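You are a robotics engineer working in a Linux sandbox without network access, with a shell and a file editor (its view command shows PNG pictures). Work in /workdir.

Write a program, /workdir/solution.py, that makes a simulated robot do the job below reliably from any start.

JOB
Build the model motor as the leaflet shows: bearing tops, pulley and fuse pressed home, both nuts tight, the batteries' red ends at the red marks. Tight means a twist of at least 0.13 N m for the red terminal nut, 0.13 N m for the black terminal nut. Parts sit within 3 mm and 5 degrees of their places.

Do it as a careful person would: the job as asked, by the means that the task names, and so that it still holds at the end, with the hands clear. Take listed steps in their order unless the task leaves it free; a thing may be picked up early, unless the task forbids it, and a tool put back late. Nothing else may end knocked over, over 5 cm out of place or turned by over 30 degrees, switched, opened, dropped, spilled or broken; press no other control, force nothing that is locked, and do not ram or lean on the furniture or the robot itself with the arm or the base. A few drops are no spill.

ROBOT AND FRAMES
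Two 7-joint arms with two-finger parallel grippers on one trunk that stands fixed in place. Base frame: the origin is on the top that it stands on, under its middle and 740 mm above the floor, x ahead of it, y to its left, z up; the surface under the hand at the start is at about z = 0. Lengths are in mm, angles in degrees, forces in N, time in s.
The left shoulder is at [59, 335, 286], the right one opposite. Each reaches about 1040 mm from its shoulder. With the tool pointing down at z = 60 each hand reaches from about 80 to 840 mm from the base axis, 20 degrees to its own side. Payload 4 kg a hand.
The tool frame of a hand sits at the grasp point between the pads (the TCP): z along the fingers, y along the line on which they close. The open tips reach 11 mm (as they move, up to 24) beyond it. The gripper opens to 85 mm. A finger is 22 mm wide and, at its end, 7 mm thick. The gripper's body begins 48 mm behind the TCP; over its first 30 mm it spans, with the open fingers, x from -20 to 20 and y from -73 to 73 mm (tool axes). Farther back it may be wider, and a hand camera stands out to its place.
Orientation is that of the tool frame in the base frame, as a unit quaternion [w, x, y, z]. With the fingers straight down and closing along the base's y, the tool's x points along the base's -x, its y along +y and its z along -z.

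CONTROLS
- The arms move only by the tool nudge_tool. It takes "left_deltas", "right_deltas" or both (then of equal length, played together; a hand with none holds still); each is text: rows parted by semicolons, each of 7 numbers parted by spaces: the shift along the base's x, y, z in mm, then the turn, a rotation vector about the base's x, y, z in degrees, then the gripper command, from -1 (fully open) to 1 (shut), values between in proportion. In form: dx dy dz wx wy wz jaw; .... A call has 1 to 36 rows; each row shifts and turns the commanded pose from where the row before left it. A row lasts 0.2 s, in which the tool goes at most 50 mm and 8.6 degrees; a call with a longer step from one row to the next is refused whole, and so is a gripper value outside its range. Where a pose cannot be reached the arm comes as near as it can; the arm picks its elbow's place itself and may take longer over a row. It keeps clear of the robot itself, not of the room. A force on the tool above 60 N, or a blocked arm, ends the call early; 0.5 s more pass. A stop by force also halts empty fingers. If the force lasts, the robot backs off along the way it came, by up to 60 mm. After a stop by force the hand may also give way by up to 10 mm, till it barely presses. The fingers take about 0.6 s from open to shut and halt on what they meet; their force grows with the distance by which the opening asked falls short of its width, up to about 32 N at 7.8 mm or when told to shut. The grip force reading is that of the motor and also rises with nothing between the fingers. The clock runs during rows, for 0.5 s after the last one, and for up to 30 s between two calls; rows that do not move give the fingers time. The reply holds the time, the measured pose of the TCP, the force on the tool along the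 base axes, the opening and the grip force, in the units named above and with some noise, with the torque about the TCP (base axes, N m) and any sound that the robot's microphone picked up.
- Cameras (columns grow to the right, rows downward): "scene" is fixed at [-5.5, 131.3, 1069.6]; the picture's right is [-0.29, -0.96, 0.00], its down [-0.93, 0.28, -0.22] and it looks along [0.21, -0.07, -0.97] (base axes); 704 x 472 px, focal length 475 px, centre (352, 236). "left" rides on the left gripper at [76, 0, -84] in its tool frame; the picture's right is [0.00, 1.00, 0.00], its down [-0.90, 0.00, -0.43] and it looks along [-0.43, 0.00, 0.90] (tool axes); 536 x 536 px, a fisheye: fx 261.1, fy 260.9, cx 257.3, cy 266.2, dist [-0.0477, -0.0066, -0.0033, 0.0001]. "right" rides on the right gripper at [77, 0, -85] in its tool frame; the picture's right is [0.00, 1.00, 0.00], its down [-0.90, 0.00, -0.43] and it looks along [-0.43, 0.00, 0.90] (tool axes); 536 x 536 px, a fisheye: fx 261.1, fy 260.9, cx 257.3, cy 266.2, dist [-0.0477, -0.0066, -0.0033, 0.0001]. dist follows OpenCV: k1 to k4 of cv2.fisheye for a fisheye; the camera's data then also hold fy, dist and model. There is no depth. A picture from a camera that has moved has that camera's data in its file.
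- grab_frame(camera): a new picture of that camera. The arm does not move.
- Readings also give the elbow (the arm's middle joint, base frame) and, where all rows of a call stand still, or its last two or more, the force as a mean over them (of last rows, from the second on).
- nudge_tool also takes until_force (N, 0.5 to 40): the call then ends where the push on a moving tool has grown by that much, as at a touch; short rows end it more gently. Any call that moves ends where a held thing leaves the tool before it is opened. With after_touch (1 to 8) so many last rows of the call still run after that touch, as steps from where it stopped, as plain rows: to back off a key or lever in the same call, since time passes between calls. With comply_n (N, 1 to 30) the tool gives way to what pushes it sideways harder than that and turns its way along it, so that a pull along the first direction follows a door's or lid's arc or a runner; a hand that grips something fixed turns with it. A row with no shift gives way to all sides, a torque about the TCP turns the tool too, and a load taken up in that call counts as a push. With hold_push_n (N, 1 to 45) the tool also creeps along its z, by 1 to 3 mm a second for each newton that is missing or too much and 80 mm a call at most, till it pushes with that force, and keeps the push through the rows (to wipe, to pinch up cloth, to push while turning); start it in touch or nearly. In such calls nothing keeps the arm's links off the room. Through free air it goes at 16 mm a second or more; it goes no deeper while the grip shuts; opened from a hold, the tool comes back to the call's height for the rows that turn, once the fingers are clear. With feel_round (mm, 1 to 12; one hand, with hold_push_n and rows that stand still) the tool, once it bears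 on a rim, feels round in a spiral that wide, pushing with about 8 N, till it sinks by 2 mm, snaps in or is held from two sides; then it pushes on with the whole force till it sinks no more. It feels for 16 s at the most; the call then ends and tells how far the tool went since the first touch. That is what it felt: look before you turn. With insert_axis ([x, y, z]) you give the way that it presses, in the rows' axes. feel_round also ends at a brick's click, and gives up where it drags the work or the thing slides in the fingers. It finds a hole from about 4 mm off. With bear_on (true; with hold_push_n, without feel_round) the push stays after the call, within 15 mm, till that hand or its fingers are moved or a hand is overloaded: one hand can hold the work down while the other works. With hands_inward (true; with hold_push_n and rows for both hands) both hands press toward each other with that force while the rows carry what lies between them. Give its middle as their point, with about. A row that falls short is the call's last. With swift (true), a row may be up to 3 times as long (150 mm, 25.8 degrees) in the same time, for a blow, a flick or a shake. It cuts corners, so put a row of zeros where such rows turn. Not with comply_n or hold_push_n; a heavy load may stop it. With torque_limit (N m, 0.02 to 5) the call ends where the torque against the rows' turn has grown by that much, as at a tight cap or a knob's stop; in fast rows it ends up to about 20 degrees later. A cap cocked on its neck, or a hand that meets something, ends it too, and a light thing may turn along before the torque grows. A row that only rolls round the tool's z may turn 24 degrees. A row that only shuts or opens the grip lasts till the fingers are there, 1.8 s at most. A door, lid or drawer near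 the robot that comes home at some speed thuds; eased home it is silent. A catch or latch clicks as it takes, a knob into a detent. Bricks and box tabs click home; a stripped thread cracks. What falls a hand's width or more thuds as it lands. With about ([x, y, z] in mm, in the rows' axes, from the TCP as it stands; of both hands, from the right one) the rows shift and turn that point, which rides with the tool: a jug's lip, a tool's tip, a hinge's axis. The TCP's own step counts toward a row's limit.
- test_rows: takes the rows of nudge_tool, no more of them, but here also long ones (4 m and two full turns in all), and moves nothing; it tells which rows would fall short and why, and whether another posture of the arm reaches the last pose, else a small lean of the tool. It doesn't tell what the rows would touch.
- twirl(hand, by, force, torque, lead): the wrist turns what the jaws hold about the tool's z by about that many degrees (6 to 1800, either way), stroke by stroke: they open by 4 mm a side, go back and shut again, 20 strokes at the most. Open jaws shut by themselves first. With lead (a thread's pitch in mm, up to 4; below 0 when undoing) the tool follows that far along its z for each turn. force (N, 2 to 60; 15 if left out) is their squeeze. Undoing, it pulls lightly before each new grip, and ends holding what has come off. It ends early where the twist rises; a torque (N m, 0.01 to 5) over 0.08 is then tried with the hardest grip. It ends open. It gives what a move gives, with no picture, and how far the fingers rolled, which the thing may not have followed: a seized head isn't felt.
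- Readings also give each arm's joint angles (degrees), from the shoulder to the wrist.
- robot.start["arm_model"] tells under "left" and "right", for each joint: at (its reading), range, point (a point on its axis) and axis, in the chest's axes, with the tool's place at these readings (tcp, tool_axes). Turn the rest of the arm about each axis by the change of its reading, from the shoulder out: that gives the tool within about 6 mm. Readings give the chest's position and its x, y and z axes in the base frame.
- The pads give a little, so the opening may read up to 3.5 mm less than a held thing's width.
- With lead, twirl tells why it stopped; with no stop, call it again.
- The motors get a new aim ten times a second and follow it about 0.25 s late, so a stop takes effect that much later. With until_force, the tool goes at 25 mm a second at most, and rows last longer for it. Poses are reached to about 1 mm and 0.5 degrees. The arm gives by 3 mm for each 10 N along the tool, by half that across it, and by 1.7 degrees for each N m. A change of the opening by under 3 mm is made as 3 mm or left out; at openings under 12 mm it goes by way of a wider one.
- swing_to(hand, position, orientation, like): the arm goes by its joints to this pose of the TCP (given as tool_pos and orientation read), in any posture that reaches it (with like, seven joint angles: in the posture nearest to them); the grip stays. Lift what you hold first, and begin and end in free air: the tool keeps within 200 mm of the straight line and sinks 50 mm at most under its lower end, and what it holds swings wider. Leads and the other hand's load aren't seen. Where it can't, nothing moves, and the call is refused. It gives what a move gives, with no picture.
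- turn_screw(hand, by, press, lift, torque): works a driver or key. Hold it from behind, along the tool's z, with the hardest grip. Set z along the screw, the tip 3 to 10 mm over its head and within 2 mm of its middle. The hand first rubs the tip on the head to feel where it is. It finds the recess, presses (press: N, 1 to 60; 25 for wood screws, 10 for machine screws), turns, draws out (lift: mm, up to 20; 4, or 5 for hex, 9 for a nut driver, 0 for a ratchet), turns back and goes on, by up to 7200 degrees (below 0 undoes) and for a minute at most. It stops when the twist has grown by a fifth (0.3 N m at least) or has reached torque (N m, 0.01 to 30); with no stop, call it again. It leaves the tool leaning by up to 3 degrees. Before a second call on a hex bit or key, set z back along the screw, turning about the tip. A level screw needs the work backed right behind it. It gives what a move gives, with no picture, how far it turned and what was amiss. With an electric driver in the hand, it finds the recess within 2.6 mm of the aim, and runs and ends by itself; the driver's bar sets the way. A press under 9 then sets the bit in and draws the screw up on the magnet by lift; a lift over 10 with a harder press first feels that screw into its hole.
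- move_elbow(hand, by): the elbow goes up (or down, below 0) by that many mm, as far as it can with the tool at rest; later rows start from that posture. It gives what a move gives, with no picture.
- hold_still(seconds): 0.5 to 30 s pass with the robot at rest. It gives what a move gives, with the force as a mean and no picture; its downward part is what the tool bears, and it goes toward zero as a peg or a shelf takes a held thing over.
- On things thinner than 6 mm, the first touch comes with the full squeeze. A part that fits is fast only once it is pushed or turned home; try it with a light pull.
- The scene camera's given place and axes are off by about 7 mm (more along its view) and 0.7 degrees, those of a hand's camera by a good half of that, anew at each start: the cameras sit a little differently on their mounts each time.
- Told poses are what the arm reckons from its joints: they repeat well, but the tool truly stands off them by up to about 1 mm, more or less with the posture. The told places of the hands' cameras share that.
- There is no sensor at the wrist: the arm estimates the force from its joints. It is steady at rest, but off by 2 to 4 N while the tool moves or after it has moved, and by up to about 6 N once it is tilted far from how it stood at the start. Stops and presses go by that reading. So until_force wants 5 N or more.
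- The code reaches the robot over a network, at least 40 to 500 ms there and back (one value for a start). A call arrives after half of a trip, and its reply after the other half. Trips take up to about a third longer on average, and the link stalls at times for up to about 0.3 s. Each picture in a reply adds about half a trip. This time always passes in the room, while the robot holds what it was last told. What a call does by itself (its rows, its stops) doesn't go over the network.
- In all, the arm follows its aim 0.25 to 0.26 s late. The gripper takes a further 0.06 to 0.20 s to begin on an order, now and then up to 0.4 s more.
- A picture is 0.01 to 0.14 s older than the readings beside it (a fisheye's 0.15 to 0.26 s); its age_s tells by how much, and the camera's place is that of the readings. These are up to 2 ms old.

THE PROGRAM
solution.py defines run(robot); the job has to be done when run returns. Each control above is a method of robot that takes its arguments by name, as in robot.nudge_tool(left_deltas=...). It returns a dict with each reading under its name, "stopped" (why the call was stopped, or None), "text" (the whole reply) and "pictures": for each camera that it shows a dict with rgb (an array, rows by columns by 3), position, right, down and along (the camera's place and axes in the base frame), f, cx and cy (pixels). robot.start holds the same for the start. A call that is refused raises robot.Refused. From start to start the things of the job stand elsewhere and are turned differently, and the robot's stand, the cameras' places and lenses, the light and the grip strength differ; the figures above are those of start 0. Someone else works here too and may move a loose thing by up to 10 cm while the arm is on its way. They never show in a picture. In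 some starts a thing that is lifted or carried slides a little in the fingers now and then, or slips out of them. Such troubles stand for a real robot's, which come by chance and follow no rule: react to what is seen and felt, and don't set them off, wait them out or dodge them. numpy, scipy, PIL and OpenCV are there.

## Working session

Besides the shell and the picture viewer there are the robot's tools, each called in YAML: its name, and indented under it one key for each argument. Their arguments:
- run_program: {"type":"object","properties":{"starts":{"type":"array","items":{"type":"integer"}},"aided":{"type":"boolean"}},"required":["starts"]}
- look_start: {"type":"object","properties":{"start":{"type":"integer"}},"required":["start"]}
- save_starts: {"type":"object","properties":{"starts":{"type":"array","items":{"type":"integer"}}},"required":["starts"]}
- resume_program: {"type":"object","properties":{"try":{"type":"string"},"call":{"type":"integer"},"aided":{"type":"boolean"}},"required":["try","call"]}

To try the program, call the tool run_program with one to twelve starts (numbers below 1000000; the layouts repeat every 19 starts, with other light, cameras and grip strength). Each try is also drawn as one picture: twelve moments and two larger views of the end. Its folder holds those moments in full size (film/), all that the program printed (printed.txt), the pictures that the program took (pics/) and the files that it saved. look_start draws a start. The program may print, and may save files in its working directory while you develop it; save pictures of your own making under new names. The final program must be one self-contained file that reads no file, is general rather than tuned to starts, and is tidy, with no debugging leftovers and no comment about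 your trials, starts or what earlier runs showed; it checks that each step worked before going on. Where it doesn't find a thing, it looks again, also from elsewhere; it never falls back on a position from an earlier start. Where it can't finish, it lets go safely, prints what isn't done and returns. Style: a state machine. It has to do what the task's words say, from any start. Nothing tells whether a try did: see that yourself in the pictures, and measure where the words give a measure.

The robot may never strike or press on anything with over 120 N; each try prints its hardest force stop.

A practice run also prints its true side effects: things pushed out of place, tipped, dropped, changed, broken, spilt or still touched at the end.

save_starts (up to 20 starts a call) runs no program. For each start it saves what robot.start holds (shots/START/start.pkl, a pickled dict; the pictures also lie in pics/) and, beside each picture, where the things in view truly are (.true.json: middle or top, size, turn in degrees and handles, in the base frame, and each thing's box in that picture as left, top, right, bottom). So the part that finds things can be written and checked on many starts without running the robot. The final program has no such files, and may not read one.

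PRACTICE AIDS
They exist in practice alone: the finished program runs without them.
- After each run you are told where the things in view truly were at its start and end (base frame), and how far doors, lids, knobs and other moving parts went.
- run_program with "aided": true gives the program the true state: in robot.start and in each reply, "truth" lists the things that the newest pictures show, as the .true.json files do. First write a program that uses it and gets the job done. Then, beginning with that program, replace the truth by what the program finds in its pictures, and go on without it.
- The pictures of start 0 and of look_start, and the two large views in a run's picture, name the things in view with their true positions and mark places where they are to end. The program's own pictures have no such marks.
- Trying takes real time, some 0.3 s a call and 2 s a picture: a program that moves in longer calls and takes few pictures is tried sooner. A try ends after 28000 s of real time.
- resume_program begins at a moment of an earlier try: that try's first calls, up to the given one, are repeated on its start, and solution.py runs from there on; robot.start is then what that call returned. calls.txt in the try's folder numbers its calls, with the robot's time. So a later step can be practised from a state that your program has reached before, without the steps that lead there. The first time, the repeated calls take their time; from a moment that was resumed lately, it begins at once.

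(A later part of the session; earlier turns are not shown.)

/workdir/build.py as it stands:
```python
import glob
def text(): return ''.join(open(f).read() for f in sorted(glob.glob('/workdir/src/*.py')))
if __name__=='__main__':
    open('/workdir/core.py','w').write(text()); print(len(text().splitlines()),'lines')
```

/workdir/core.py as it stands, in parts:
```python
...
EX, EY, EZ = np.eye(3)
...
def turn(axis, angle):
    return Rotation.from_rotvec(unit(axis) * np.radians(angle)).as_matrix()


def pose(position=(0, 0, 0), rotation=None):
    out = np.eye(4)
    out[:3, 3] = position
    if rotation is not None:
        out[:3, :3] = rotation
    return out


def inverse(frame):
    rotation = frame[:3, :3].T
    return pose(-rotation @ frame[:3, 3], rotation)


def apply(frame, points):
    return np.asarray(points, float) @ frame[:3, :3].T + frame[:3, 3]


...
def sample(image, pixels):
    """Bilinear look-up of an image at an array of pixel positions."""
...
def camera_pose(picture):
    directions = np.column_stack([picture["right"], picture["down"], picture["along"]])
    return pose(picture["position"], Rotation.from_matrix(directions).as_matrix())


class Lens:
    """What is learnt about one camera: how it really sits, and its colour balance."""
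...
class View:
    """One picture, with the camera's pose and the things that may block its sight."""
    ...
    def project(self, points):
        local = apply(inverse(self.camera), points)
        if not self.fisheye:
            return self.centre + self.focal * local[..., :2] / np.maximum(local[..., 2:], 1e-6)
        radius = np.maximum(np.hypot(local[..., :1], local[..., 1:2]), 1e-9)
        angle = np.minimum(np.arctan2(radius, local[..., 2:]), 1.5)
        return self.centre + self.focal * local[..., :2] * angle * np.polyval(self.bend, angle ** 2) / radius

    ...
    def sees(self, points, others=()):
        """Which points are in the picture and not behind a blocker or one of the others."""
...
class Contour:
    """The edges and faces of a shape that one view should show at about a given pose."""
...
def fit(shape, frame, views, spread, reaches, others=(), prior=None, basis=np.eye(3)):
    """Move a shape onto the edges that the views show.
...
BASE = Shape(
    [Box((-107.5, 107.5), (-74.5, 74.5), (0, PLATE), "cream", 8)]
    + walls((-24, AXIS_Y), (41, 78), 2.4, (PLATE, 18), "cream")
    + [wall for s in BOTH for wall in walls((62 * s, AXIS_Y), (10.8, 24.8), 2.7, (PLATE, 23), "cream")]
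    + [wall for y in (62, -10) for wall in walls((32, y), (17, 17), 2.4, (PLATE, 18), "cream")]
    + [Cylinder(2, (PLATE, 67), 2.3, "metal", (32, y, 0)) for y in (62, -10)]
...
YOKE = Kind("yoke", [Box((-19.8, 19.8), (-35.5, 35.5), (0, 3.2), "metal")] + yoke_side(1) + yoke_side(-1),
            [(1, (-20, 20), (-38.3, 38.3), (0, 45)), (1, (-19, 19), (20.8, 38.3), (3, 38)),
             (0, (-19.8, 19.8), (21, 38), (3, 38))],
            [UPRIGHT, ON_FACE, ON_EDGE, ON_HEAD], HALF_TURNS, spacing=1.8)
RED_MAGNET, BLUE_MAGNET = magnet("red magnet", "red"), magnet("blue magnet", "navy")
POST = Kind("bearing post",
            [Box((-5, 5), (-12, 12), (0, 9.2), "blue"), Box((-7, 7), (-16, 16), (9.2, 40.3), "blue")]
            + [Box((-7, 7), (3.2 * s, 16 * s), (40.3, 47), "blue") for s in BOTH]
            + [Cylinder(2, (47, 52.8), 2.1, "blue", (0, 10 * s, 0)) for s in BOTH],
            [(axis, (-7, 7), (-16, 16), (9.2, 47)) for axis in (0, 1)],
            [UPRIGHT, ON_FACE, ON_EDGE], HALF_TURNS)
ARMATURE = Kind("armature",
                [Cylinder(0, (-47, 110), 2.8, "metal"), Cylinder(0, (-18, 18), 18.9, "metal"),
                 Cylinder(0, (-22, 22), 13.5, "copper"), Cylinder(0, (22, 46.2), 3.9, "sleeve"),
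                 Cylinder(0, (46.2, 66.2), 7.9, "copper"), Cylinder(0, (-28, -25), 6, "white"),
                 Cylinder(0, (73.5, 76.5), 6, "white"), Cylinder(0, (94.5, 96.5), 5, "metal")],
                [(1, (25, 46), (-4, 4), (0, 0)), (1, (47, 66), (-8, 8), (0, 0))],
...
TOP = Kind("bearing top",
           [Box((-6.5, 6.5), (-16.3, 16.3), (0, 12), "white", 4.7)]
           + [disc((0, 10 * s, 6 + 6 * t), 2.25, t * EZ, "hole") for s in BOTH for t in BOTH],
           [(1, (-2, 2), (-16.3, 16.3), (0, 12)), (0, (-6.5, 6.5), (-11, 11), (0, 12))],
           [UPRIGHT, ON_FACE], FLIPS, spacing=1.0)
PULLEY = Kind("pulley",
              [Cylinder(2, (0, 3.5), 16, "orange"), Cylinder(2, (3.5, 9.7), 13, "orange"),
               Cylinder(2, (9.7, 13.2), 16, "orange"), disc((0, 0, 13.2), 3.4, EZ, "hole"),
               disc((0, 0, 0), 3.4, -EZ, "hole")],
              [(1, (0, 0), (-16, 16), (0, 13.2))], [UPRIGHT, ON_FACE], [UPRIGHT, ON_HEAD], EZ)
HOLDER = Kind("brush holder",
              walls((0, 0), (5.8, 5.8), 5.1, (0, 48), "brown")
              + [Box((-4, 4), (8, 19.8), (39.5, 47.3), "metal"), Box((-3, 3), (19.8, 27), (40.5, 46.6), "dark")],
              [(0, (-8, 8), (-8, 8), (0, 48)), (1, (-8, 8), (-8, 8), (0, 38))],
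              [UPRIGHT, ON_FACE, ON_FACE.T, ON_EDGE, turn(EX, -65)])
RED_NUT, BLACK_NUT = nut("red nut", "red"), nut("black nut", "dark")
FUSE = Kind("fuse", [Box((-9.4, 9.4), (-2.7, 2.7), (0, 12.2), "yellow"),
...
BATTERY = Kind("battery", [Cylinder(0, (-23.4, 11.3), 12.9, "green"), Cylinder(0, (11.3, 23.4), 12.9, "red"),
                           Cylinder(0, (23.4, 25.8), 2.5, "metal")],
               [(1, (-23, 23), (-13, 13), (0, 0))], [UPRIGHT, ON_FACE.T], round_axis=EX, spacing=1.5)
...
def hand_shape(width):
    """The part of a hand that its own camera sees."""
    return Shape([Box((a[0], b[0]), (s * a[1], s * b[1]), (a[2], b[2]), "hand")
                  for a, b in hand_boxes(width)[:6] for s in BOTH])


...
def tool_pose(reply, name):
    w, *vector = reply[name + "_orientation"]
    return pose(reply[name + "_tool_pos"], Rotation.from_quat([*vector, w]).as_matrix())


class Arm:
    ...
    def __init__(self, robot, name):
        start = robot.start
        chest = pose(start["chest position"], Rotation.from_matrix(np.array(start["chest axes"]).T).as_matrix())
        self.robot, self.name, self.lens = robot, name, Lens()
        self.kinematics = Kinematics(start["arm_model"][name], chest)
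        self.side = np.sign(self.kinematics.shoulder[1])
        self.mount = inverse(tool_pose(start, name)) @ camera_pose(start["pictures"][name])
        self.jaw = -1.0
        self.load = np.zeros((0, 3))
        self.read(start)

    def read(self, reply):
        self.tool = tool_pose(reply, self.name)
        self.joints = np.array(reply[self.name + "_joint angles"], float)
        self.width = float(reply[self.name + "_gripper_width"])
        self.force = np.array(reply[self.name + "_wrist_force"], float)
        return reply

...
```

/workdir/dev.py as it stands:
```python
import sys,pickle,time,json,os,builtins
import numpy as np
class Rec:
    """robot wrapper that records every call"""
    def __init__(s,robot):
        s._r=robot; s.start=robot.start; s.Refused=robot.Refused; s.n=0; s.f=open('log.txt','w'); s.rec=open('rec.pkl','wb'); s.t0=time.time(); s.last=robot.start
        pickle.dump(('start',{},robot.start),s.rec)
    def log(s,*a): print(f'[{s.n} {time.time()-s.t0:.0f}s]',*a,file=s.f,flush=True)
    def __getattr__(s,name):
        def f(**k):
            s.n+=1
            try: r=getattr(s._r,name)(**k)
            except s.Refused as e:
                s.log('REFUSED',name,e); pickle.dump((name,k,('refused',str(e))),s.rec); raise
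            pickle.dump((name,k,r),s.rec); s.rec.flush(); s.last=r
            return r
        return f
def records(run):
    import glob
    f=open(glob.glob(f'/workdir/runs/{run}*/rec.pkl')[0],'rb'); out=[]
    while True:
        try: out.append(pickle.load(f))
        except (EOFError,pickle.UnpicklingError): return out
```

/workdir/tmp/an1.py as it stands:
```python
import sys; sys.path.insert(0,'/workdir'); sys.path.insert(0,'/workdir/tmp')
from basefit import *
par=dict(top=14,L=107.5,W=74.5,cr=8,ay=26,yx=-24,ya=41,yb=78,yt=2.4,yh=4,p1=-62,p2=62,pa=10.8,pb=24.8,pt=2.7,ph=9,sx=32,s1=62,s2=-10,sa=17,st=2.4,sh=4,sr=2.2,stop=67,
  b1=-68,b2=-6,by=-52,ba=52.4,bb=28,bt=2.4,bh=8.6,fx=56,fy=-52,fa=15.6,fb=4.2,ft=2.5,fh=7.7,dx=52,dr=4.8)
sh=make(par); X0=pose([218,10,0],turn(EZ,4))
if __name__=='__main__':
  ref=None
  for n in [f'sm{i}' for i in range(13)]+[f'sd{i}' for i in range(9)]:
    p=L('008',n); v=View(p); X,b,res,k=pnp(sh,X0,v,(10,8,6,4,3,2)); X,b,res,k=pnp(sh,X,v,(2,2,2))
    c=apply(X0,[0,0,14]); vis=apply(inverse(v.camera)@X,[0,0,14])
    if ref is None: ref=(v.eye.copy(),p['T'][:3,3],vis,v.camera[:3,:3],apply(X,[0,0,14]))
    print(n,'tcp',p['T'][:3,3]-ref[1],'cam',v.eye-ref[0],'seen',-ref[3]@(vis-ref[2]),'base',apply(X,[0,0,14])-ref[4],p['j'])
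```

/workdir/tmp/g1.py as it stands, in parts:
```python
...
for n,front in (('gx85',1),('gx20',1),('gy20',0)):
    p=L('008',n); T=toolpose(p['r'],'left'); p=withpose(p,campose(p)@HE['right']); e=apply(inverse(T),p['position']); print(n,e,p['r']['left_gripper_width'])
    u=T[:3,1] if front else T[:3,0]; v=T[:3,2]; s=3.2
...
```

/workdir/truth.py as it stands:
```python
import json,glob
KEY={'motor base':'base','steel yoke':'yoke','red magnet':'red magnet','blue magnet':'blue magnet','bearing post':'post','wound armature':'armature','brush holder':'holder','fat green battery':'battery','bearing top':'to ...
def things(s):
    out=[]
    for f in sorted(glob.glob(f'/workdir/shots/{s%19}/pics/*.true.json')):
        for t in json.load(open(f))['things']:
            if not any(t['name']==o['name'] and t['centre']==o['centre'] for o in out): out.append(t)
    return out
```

View /workdir/tmp/a.png

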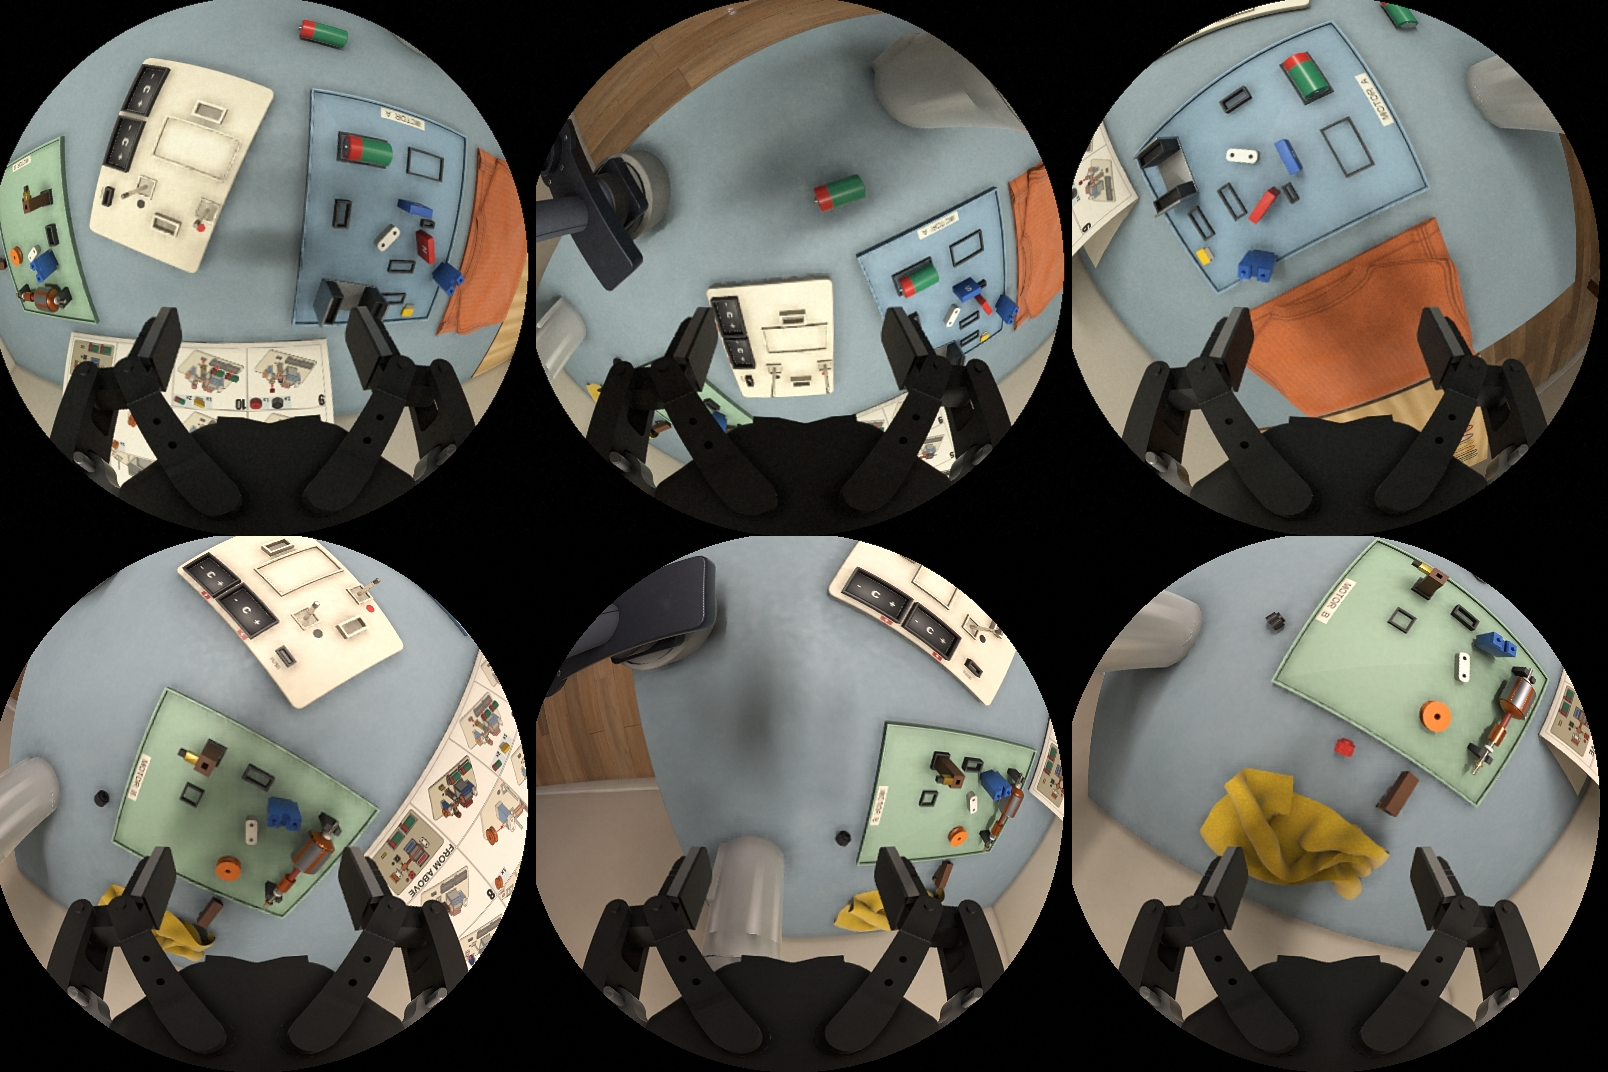

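```bash
cd /workdir && python build.py && cat > off.py <<'EOF'
"""offline helpers"""
import sys,glob,pickle,time,os; sys.path.insert(0,'/workdir')
from core import *
import core
from dev import records
from truth import things,KEY
RUNS=[os.path.basename(d) for d in sorted(glob.glob('/workdir/runs/009_*')+glob.glob('/workdir/runs/010_*'))]
KINDS={'yoke':YOKE,'red magnet':RED_MAGNET,'blue magnet':BLUE_MAGNET,'post':POST,'armature':ARMATURE,'holder':HOLDER,'battery':BATTERY,'top':TOP,'pulley':PULLEY,'red nut':RED_NUT,'black nut':BLACK_NUT}
def recs(run):
    f=open(f'/workdir/runs/{run}/rec.pkl','rb'); out=[]
    while True:
        try: out.append(pickle.load(f))
        except (EOFError,pickle.UnpicklingError): return out
def views(run,with_start=False):
    R=recs(run); st=R[0][2]; lens={n:Lens() for n in ('left','right','scene')}; out=[]; last=st
    mount={n:inverse(tool_pose(st,n))@camera_pose(st['pictures'][n]) for n in ('left','right')}
    for i,(name,k,r) in enumerate(R):
        if not isinstance(r,dict): continue
        if 'left_gripper_width' in r: last=r
        if name=='start' and not with_start: continue
        for cam,p in (r.get('pictures') or {}).items():
            if cam=='scene': v=View(p,lens[cam])
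            else: v=View(p,lens[cam],[(hand_shape(round(last[cam+'_gripper_width'])),camera_pose(p)@inverse(mount[cam]),1.0)])
            v.name=cam; v.call=i; out.append(v)
    return out
def true_frame(t):
    if t['name']=='motor base': return pose((*t['centre'][:2],0),turn(EZ,t['yaw']))
    k=KINDS[KEY[t['name']]]; R=turn(EZ,t['yaw'])
    return pose(np.array(t['centre'])-R@k.shape.middle,R)
def save(n,im): cv2.imwrite(n,np.ascontiguousarray(np.clip(im,0,255).astype(np.uint8)[:,:,::-1]))
def crop(v,items,centre,w=60,n=240):
    """zoomed picture round a point with outlines of (shape,frame) items"""
    c=v.project(np.array(centre,float)); half=w/2*v.focal[0]/np.linalg.norm(np.array(centre)-v.eye); s=n/2/half
    M=np.array([[s,0,n/2-s*c[0]],[0,s,n/2-s*c[1]]]); im=cv2.warpAffine(v.image,M,(n,n),flags=cv2.INTER_CUBIC).clip(0,255).astype(np.uint8)
    for j,(shape,frame) in enumerate(items):
        p=Contour(shape,frame,v).point
        if len(p):
            for q in (v.project(apply(frame,p))-c)*s+n/2: cv2.circle(im,(int(q[0]*16),int(q[1]*16)),10,[(255,0,255),(0,255,255),(255,255,0)][j%3],-1,cv2.LINE_AA,4)
    return im
def sheet(ims,cols):
    ims=list(ims); ims+=[np.zeros_like(ims[0])]*(-len(ims)%cols)
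    return np.vstack([np.hstack(ims[i:i+cols]) for i in range(0,len(ims),cols)])
def label(im,t):
    im=np.ascontiguousarray(im); cv2.putText(im,t,(3,12),0,0.4,(0,0,0),3); cv2.putText(im,t,(3,12),0,0.4,(255,255,0),1); return im
EOF
cat > tmp/col.py <<'EOF'
from off import *
S={}; t0=time.time(); ims=[]
for run in RUNS:
    V=[v for v in views(run) if v.name!='scene']; s=int(run.split('start')[1])
    for t in things(s):
        if t['name'] not in KEY: continue
        key=KEY[t['name']]
        if t['tilt']!=0 and key!='armature': continue
        shape=BASE if key=='base' else KINDS[key].shape
        F=true_frame(t); c=apply(F,shape.middle)
        near=sorted([v for v in V if v.sees(c[None])[0] and np.linalg.norm(v.eye-c)<360],key=lambda v:np.linalg.norm(v.eye-c))[:2]
        for v in near:
            best=max((fit(shape,G,[v],(3,3,.5,.5,.5,2),(4,2.5,1.5)) for G in ([F,pose(c)@pose(rotation=turn(EZ,180))@pose(-c)@F] if key in('holder','armature','battery') else [F])),key=lambda f:f.support)
            if not best.contours: continue
            C=Contour(shape,best.frame,v)
            px=sample(v.image,v.project(apply(best.frame,C.skin)))
            S.setdefault(('sup',key),[]).append(best.support)
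            if best.support>0.4:
                for m in set(C.skin_colour):
                    S.setdefault((key,m),[]).append(px[C.skin_colour==m])
            if run=='010_start21' and v is near[0]: ims.append(label(crop(v,[(shape,best.frame)],c,shape.radius*2.4),f'{key} {best.support:.2f}'))
pickle.dump(S,open('tmp/colours.pkl','wb')); save('tmp/a.png',sheet(ims,5))
print(time.time()-t0)
for k,v in sorted(S.items()):
    if k[0]=='sup': print(k,len(v),np.round(np.percentile(v,[0,10,50,90]),2)); continue
    m=np.array([np.median(p,0) for p in v if len(p)>3])
    if not len(m): continue
    l=np.log(m+12); f=np.column_stack([l[:,0]-l[:,1],l[:,2]-l[:,1],l.mean(1)])
    print(k,len(m),np.round(np.median(m,0)),np.round(np.median(f,0),2),np.round(f.std(0),2))
EOF
PYTHONPATH=. python tmp/col.py
```

```text
1076 linesTraceback (most recent call last):
  File "/workdir/tmp/col.py", line 1, in <module>
    from off import *
  File "/workdir/off.py", line 3, in <module>
    from core import *
  File "/workdir/core.py", line 5, in <module>
    import cv2
ModuleNotFoundError: No module named 'cv2'
```

View /workdir/tmp/a.png

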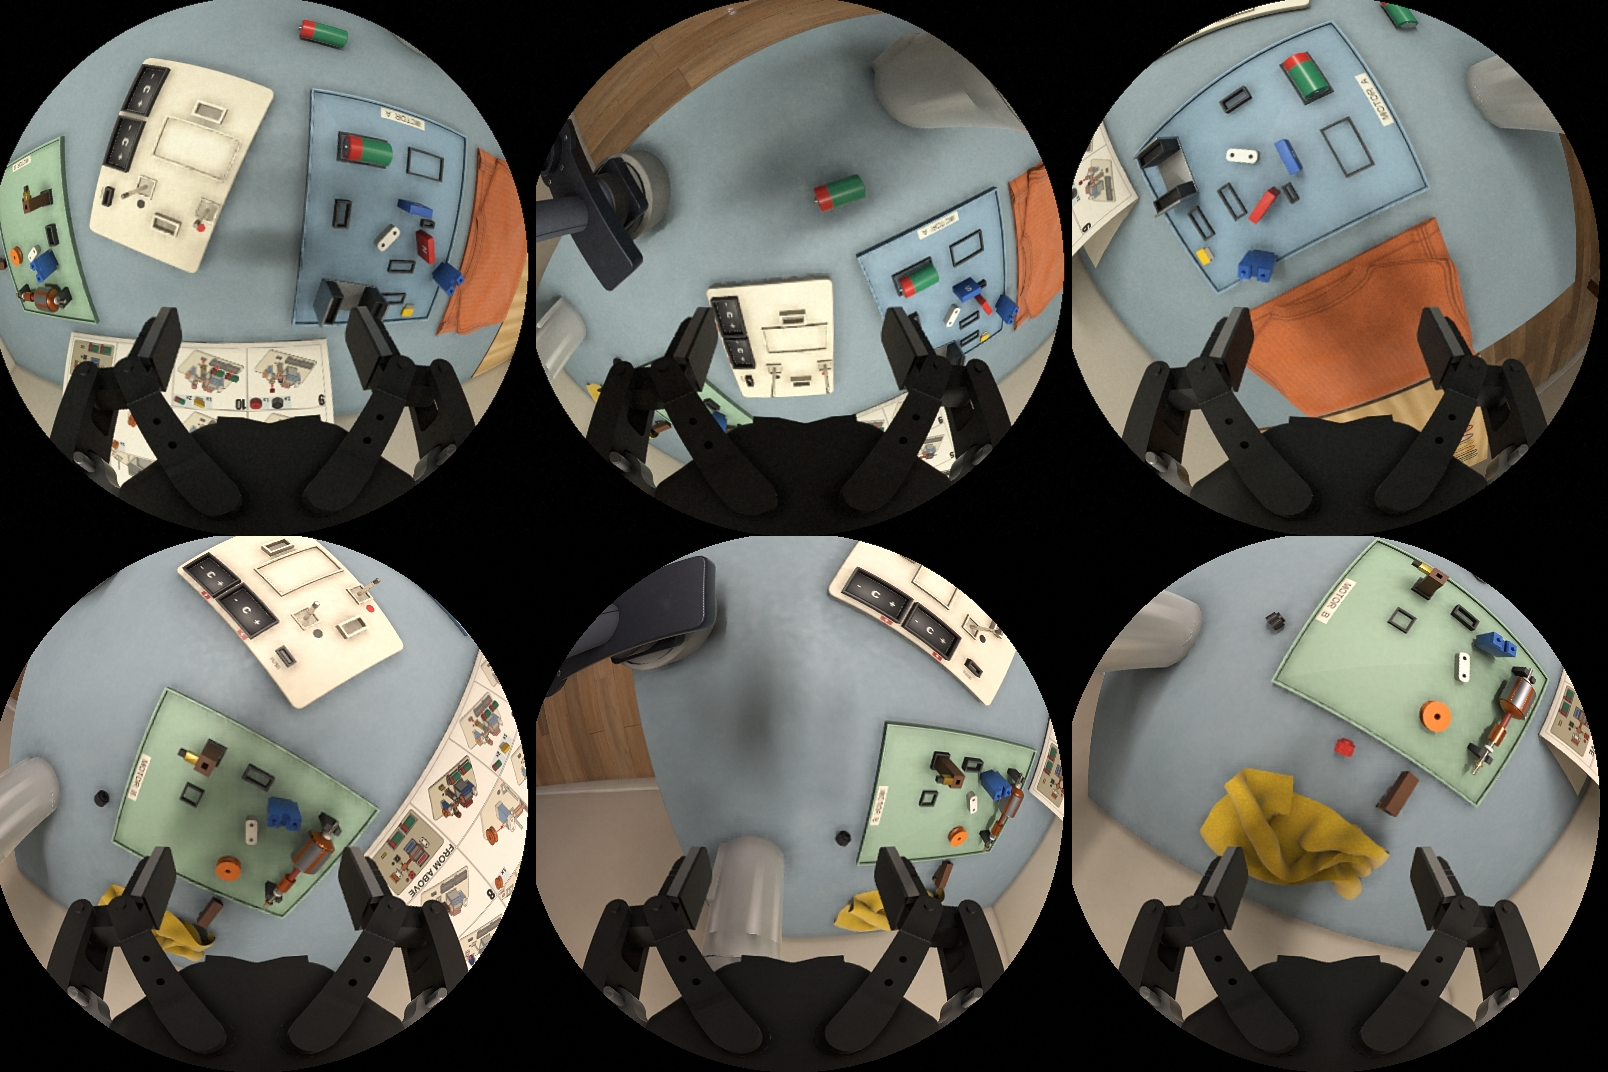

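```bash
cd /workdir && echo $PYTHONPATH && cat > py <<'EOF'
#!/bin/bash
cd /workdir && python build.py >/dev/null && PYTHONPATH=$PYTHONPATH:/workdir OMP_NUM_THREADS=1 OPENBLAS_NUM_THREADS=1 python "$@"
EOF
chmod +x py && ./py tmp/col.py
```

```text
6.558437347412109
('armature', np.str_('copper')) 12 [99. 59. 36.] [ 0.43 -0.45  4.27] [0.15 0.15 0.24]
('armature', np.str_('metal')) 12 [96. 86. 78.] [ 0.12 -0.1   4.58] [0.09 0.04 0.28]
('armature', np.str_('sleeve')) 12 [105.  54.  43.] [ 0.56 -0.21  4.28] [0.18 0.09 0.21]
('armature', np.str_('white')) 12 [149. 150. 140.] [ 0.03 -0.06  5.06] [0.05 0.04 0.37]
('base', np.str_('cream')) 25 [199. 188. 162.] [ 0.06 -0.11  5.28] [0.03 0.03 0.14]
('base', np.str_('dark')) 25 [60. 61. 56.] [ 0.03 -0.02  4.28] [0.04 0.04 0.18]
('base', np.str_('metal')) 25 [141. 136. 116.] [ 0.07 -0.14  4.96] [0.03 0.03 0.16]
('base', np.str_('red')) 24 [186.  82.  74.] [ 0.86 -0.1   4.78] [0.25 0.04 0.24]
('battery', np.str_('green')) 49 [ 61. 108.  85.] [-0.57 -0.22  4.53] [0.21 0.07 0.16]
('battery', np.str_('metal')) 17 [80. 82. 83.] [-0.05  0.02  4.54] [0.22 0.07 0.28]
('battery', np.str_('red')) 48 [136.  66.  60.] [ 0.73 -0.06  4.57] [0.44 0.07 0.23]
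('black nut', np.str_('dark')) 8 [68. 66. 63.] [ 0.02 -0.05  4.35] [0.03 0.03 0.21]
('black nut', np.str_('hole')) 8 [35. 30. 28.] [ 0.05 -0.06  3.76] [0.05 0.03 0.17]
('blue magnet', np.str_('navy')) 24 [ 55.  80. 130.] [-0.28  0.42  4.57] [0.07 0.08 0.3 ]
('holder', np.str_('brown')) 44 [58. 47. 35.] [ 0.18 -0.23  4.06] [0.06 0.06 0.28]
('holder', np.str_('dark')) 34 [76. 73. 56.] [-0.01 -0.18  4.37] [0.09 0.1  0.36]
('holder', np.str_('metal')) 36 [137. 129.  76.] [ 0.1  -0.48  4.83] [0.1  0.17 0.32]
('post', np.str_('blue')) 36 [ 43.  70. 116.] [-0.35  0.4   4.42] [0.08 0.1  0.19]
('pulley', np.str_('hole')) 24 [106.  52.  17.] [ 0.61 -0.78  4.08] [0.13 0.22 0.18]
('pulley', np.str_('orange')) 24 [216. 124.  62.] [ 0.5  -0.64  4.87] [0.08 0.1  0.2 ]
('red magnet', np.str_('red')) 24 [112.  54.  55.] [ 0.71 -0.02  4.38] [0.11 0.05 0.31]
('red nut', np.str_('hole')) 11 [103.  30.  24.] [ 0.91 -0.11  4.03] [0.3  0.07 0.44]
('red nut', np.str_('red')) 11 [137.  80.  72.] [ 0.49 -0.1   4.57] [0.18 0.05 0.36]
('sup', 'armature') 29 [0.25 0.33 0.38 0.57]
('sup', 'base') 32 [0.28 0.31 0.53 0.79]
('sup', 'battery') 52 [0.14 0.46 0.72 0.85]
('sup', 'black nut') 17 [0.16 0.17 0.38 0.79]
('sup', 'blue magnet') 29 [0.18 0.34 0.86 0.93]
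('sup', 'holder') 57 [0.22 0.28 0.57 0.79]
('sup', 'post') 50 [0.1  0.24 0.68 0.83]
('sup', 'pulley') 28 [0.19 0.34 0.68 0.8 ]
('sup', 'red magnet') 29 [0.19 0.34 0.87 0.93]
('sup', 'red nut') 22 [0.17 0.21 0.4  0.88]
('sup', 'top') 64 [0.25 0.32 0.8  0.94]
('sup', 'yoke') 31 [0.33 0.43 0.67 0.75]
('top', np.str_('hole')) 53 [121. 115. 110.] [ 0.04 -0.05  4.84] [0.04 0.05 0.36]
('top', np.str_('white')) 54 [212. 208. 200.] [ 0.01 -0.03  5.39] [0.04 0.05 0.21]
('yoke', np.str_('dark')) 29 [31. 32. 33.] [-0.04  0.04  3.78] [0.04 0.03 0.18]
('yoke', np.str_('metal')) 29 [75. 84. 93.] [-0.1   0.08  4.56] [0.06 0.05 0.2 ]
```

View /workdir/tmp/a.png

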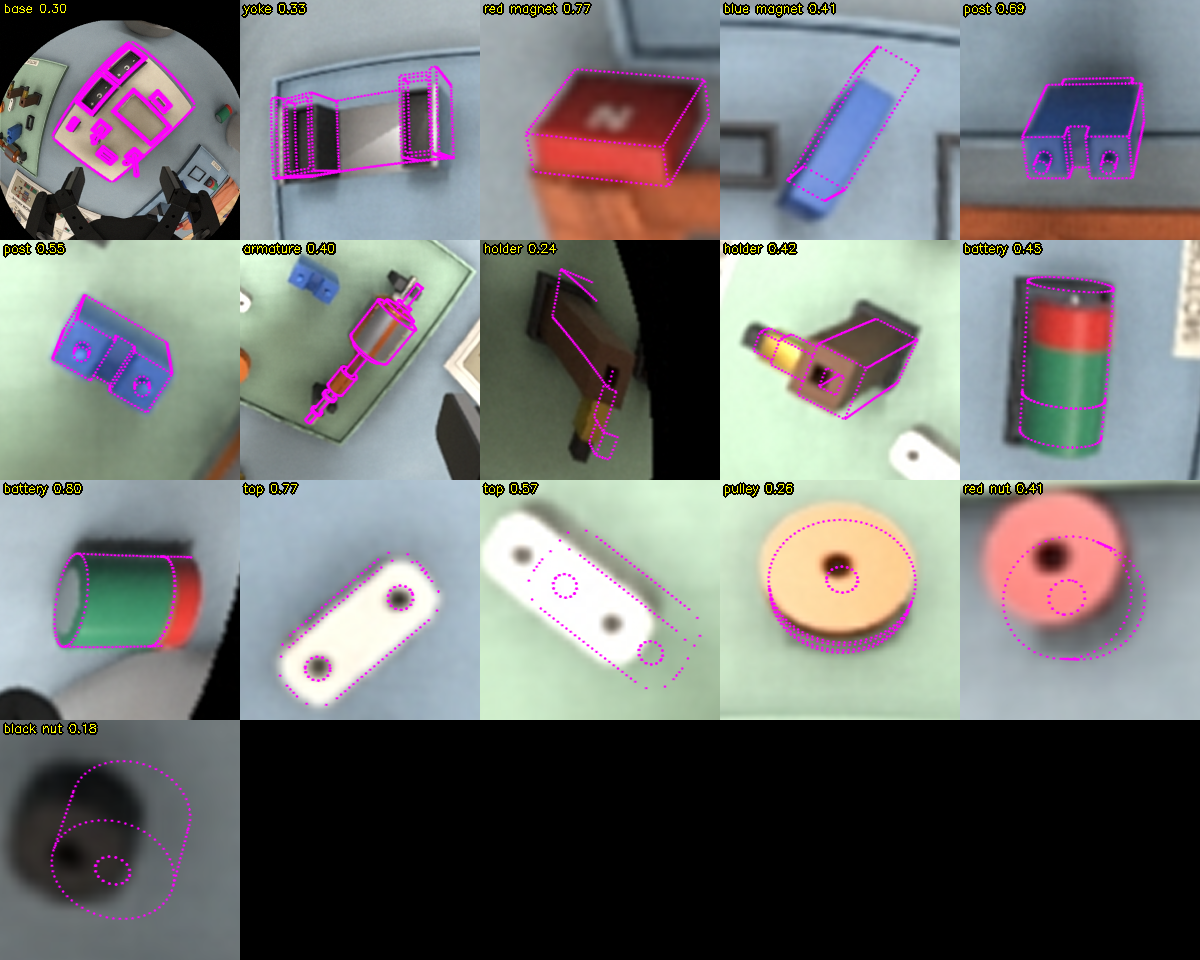

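```bash
cd /workdir && grep -n "def handeye" -A32 tmp/partfit.py; python - <<'EOF'
import cv2,numpy as np,glob
ims=[cv2.resize(cv2.imread(sorted(glob.glob(f'/workdir/runs/010_start{s}/pics/*scene.png'))[-1]),None,fx=0.72,fy=0.72,interpolation=cv2.INTER_AREA) for s in (19,21,22,23,26,30)]
cv2.imwrite('/workdir/tmp/a.jpg',np.vstack([np.hstack(ims[:3]),np.hstack(ims[3:])]))
EOF
```

```text
16:def handeye(views,X):
17-    sh=an1.sh; obs=[]
18-    for v in views:
19-        Y=pnp(sh,X,v,(10,8,6,4,3,2))[0]; Y=pnp(sh,Y,v,(2,2,2))[0]; obs.append(inverse(v.told)@Y)
20-    pts=np.array([[x,y,14] for x in(-80,80) for y in(-60,60)],float)
21-    def res(x):
22-        B=X@twist(x[6:]); return np.r_[np.concatenate([(apply(v.told@twist(x[:6])@o,pts)-apply(B,pts)).ravel() for v,o in zip(views,obs)]),x[:3]/20,x[3:6]*30,x[8]*1,x[9:11]*300]
23-    s=least_squares(res,np.zeros(12)); print(s.x[:3],np.degrees(s.x[3:6]),s.x[6:9],np.std(s.fun)); return twist(s.x[:6])
24-if __name__=='__main__':
25-    HE={}
26-    HE['left']=handeye([View(L('005',n)) for n in [f'baseL{i}' for i in range(7)]+[f'baseLt{i}' for i in range(4)]],pose([218,10,0],turn(EZ,4)))
27-    HE['right']=handeye([View(L('005',f'baseR{i}')) for i in range(5)],pose([226,-7,0],turn(EZ,-4)))
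28-    pickle.dump(HE,open('tmp/he17.pkl','wb'))
```

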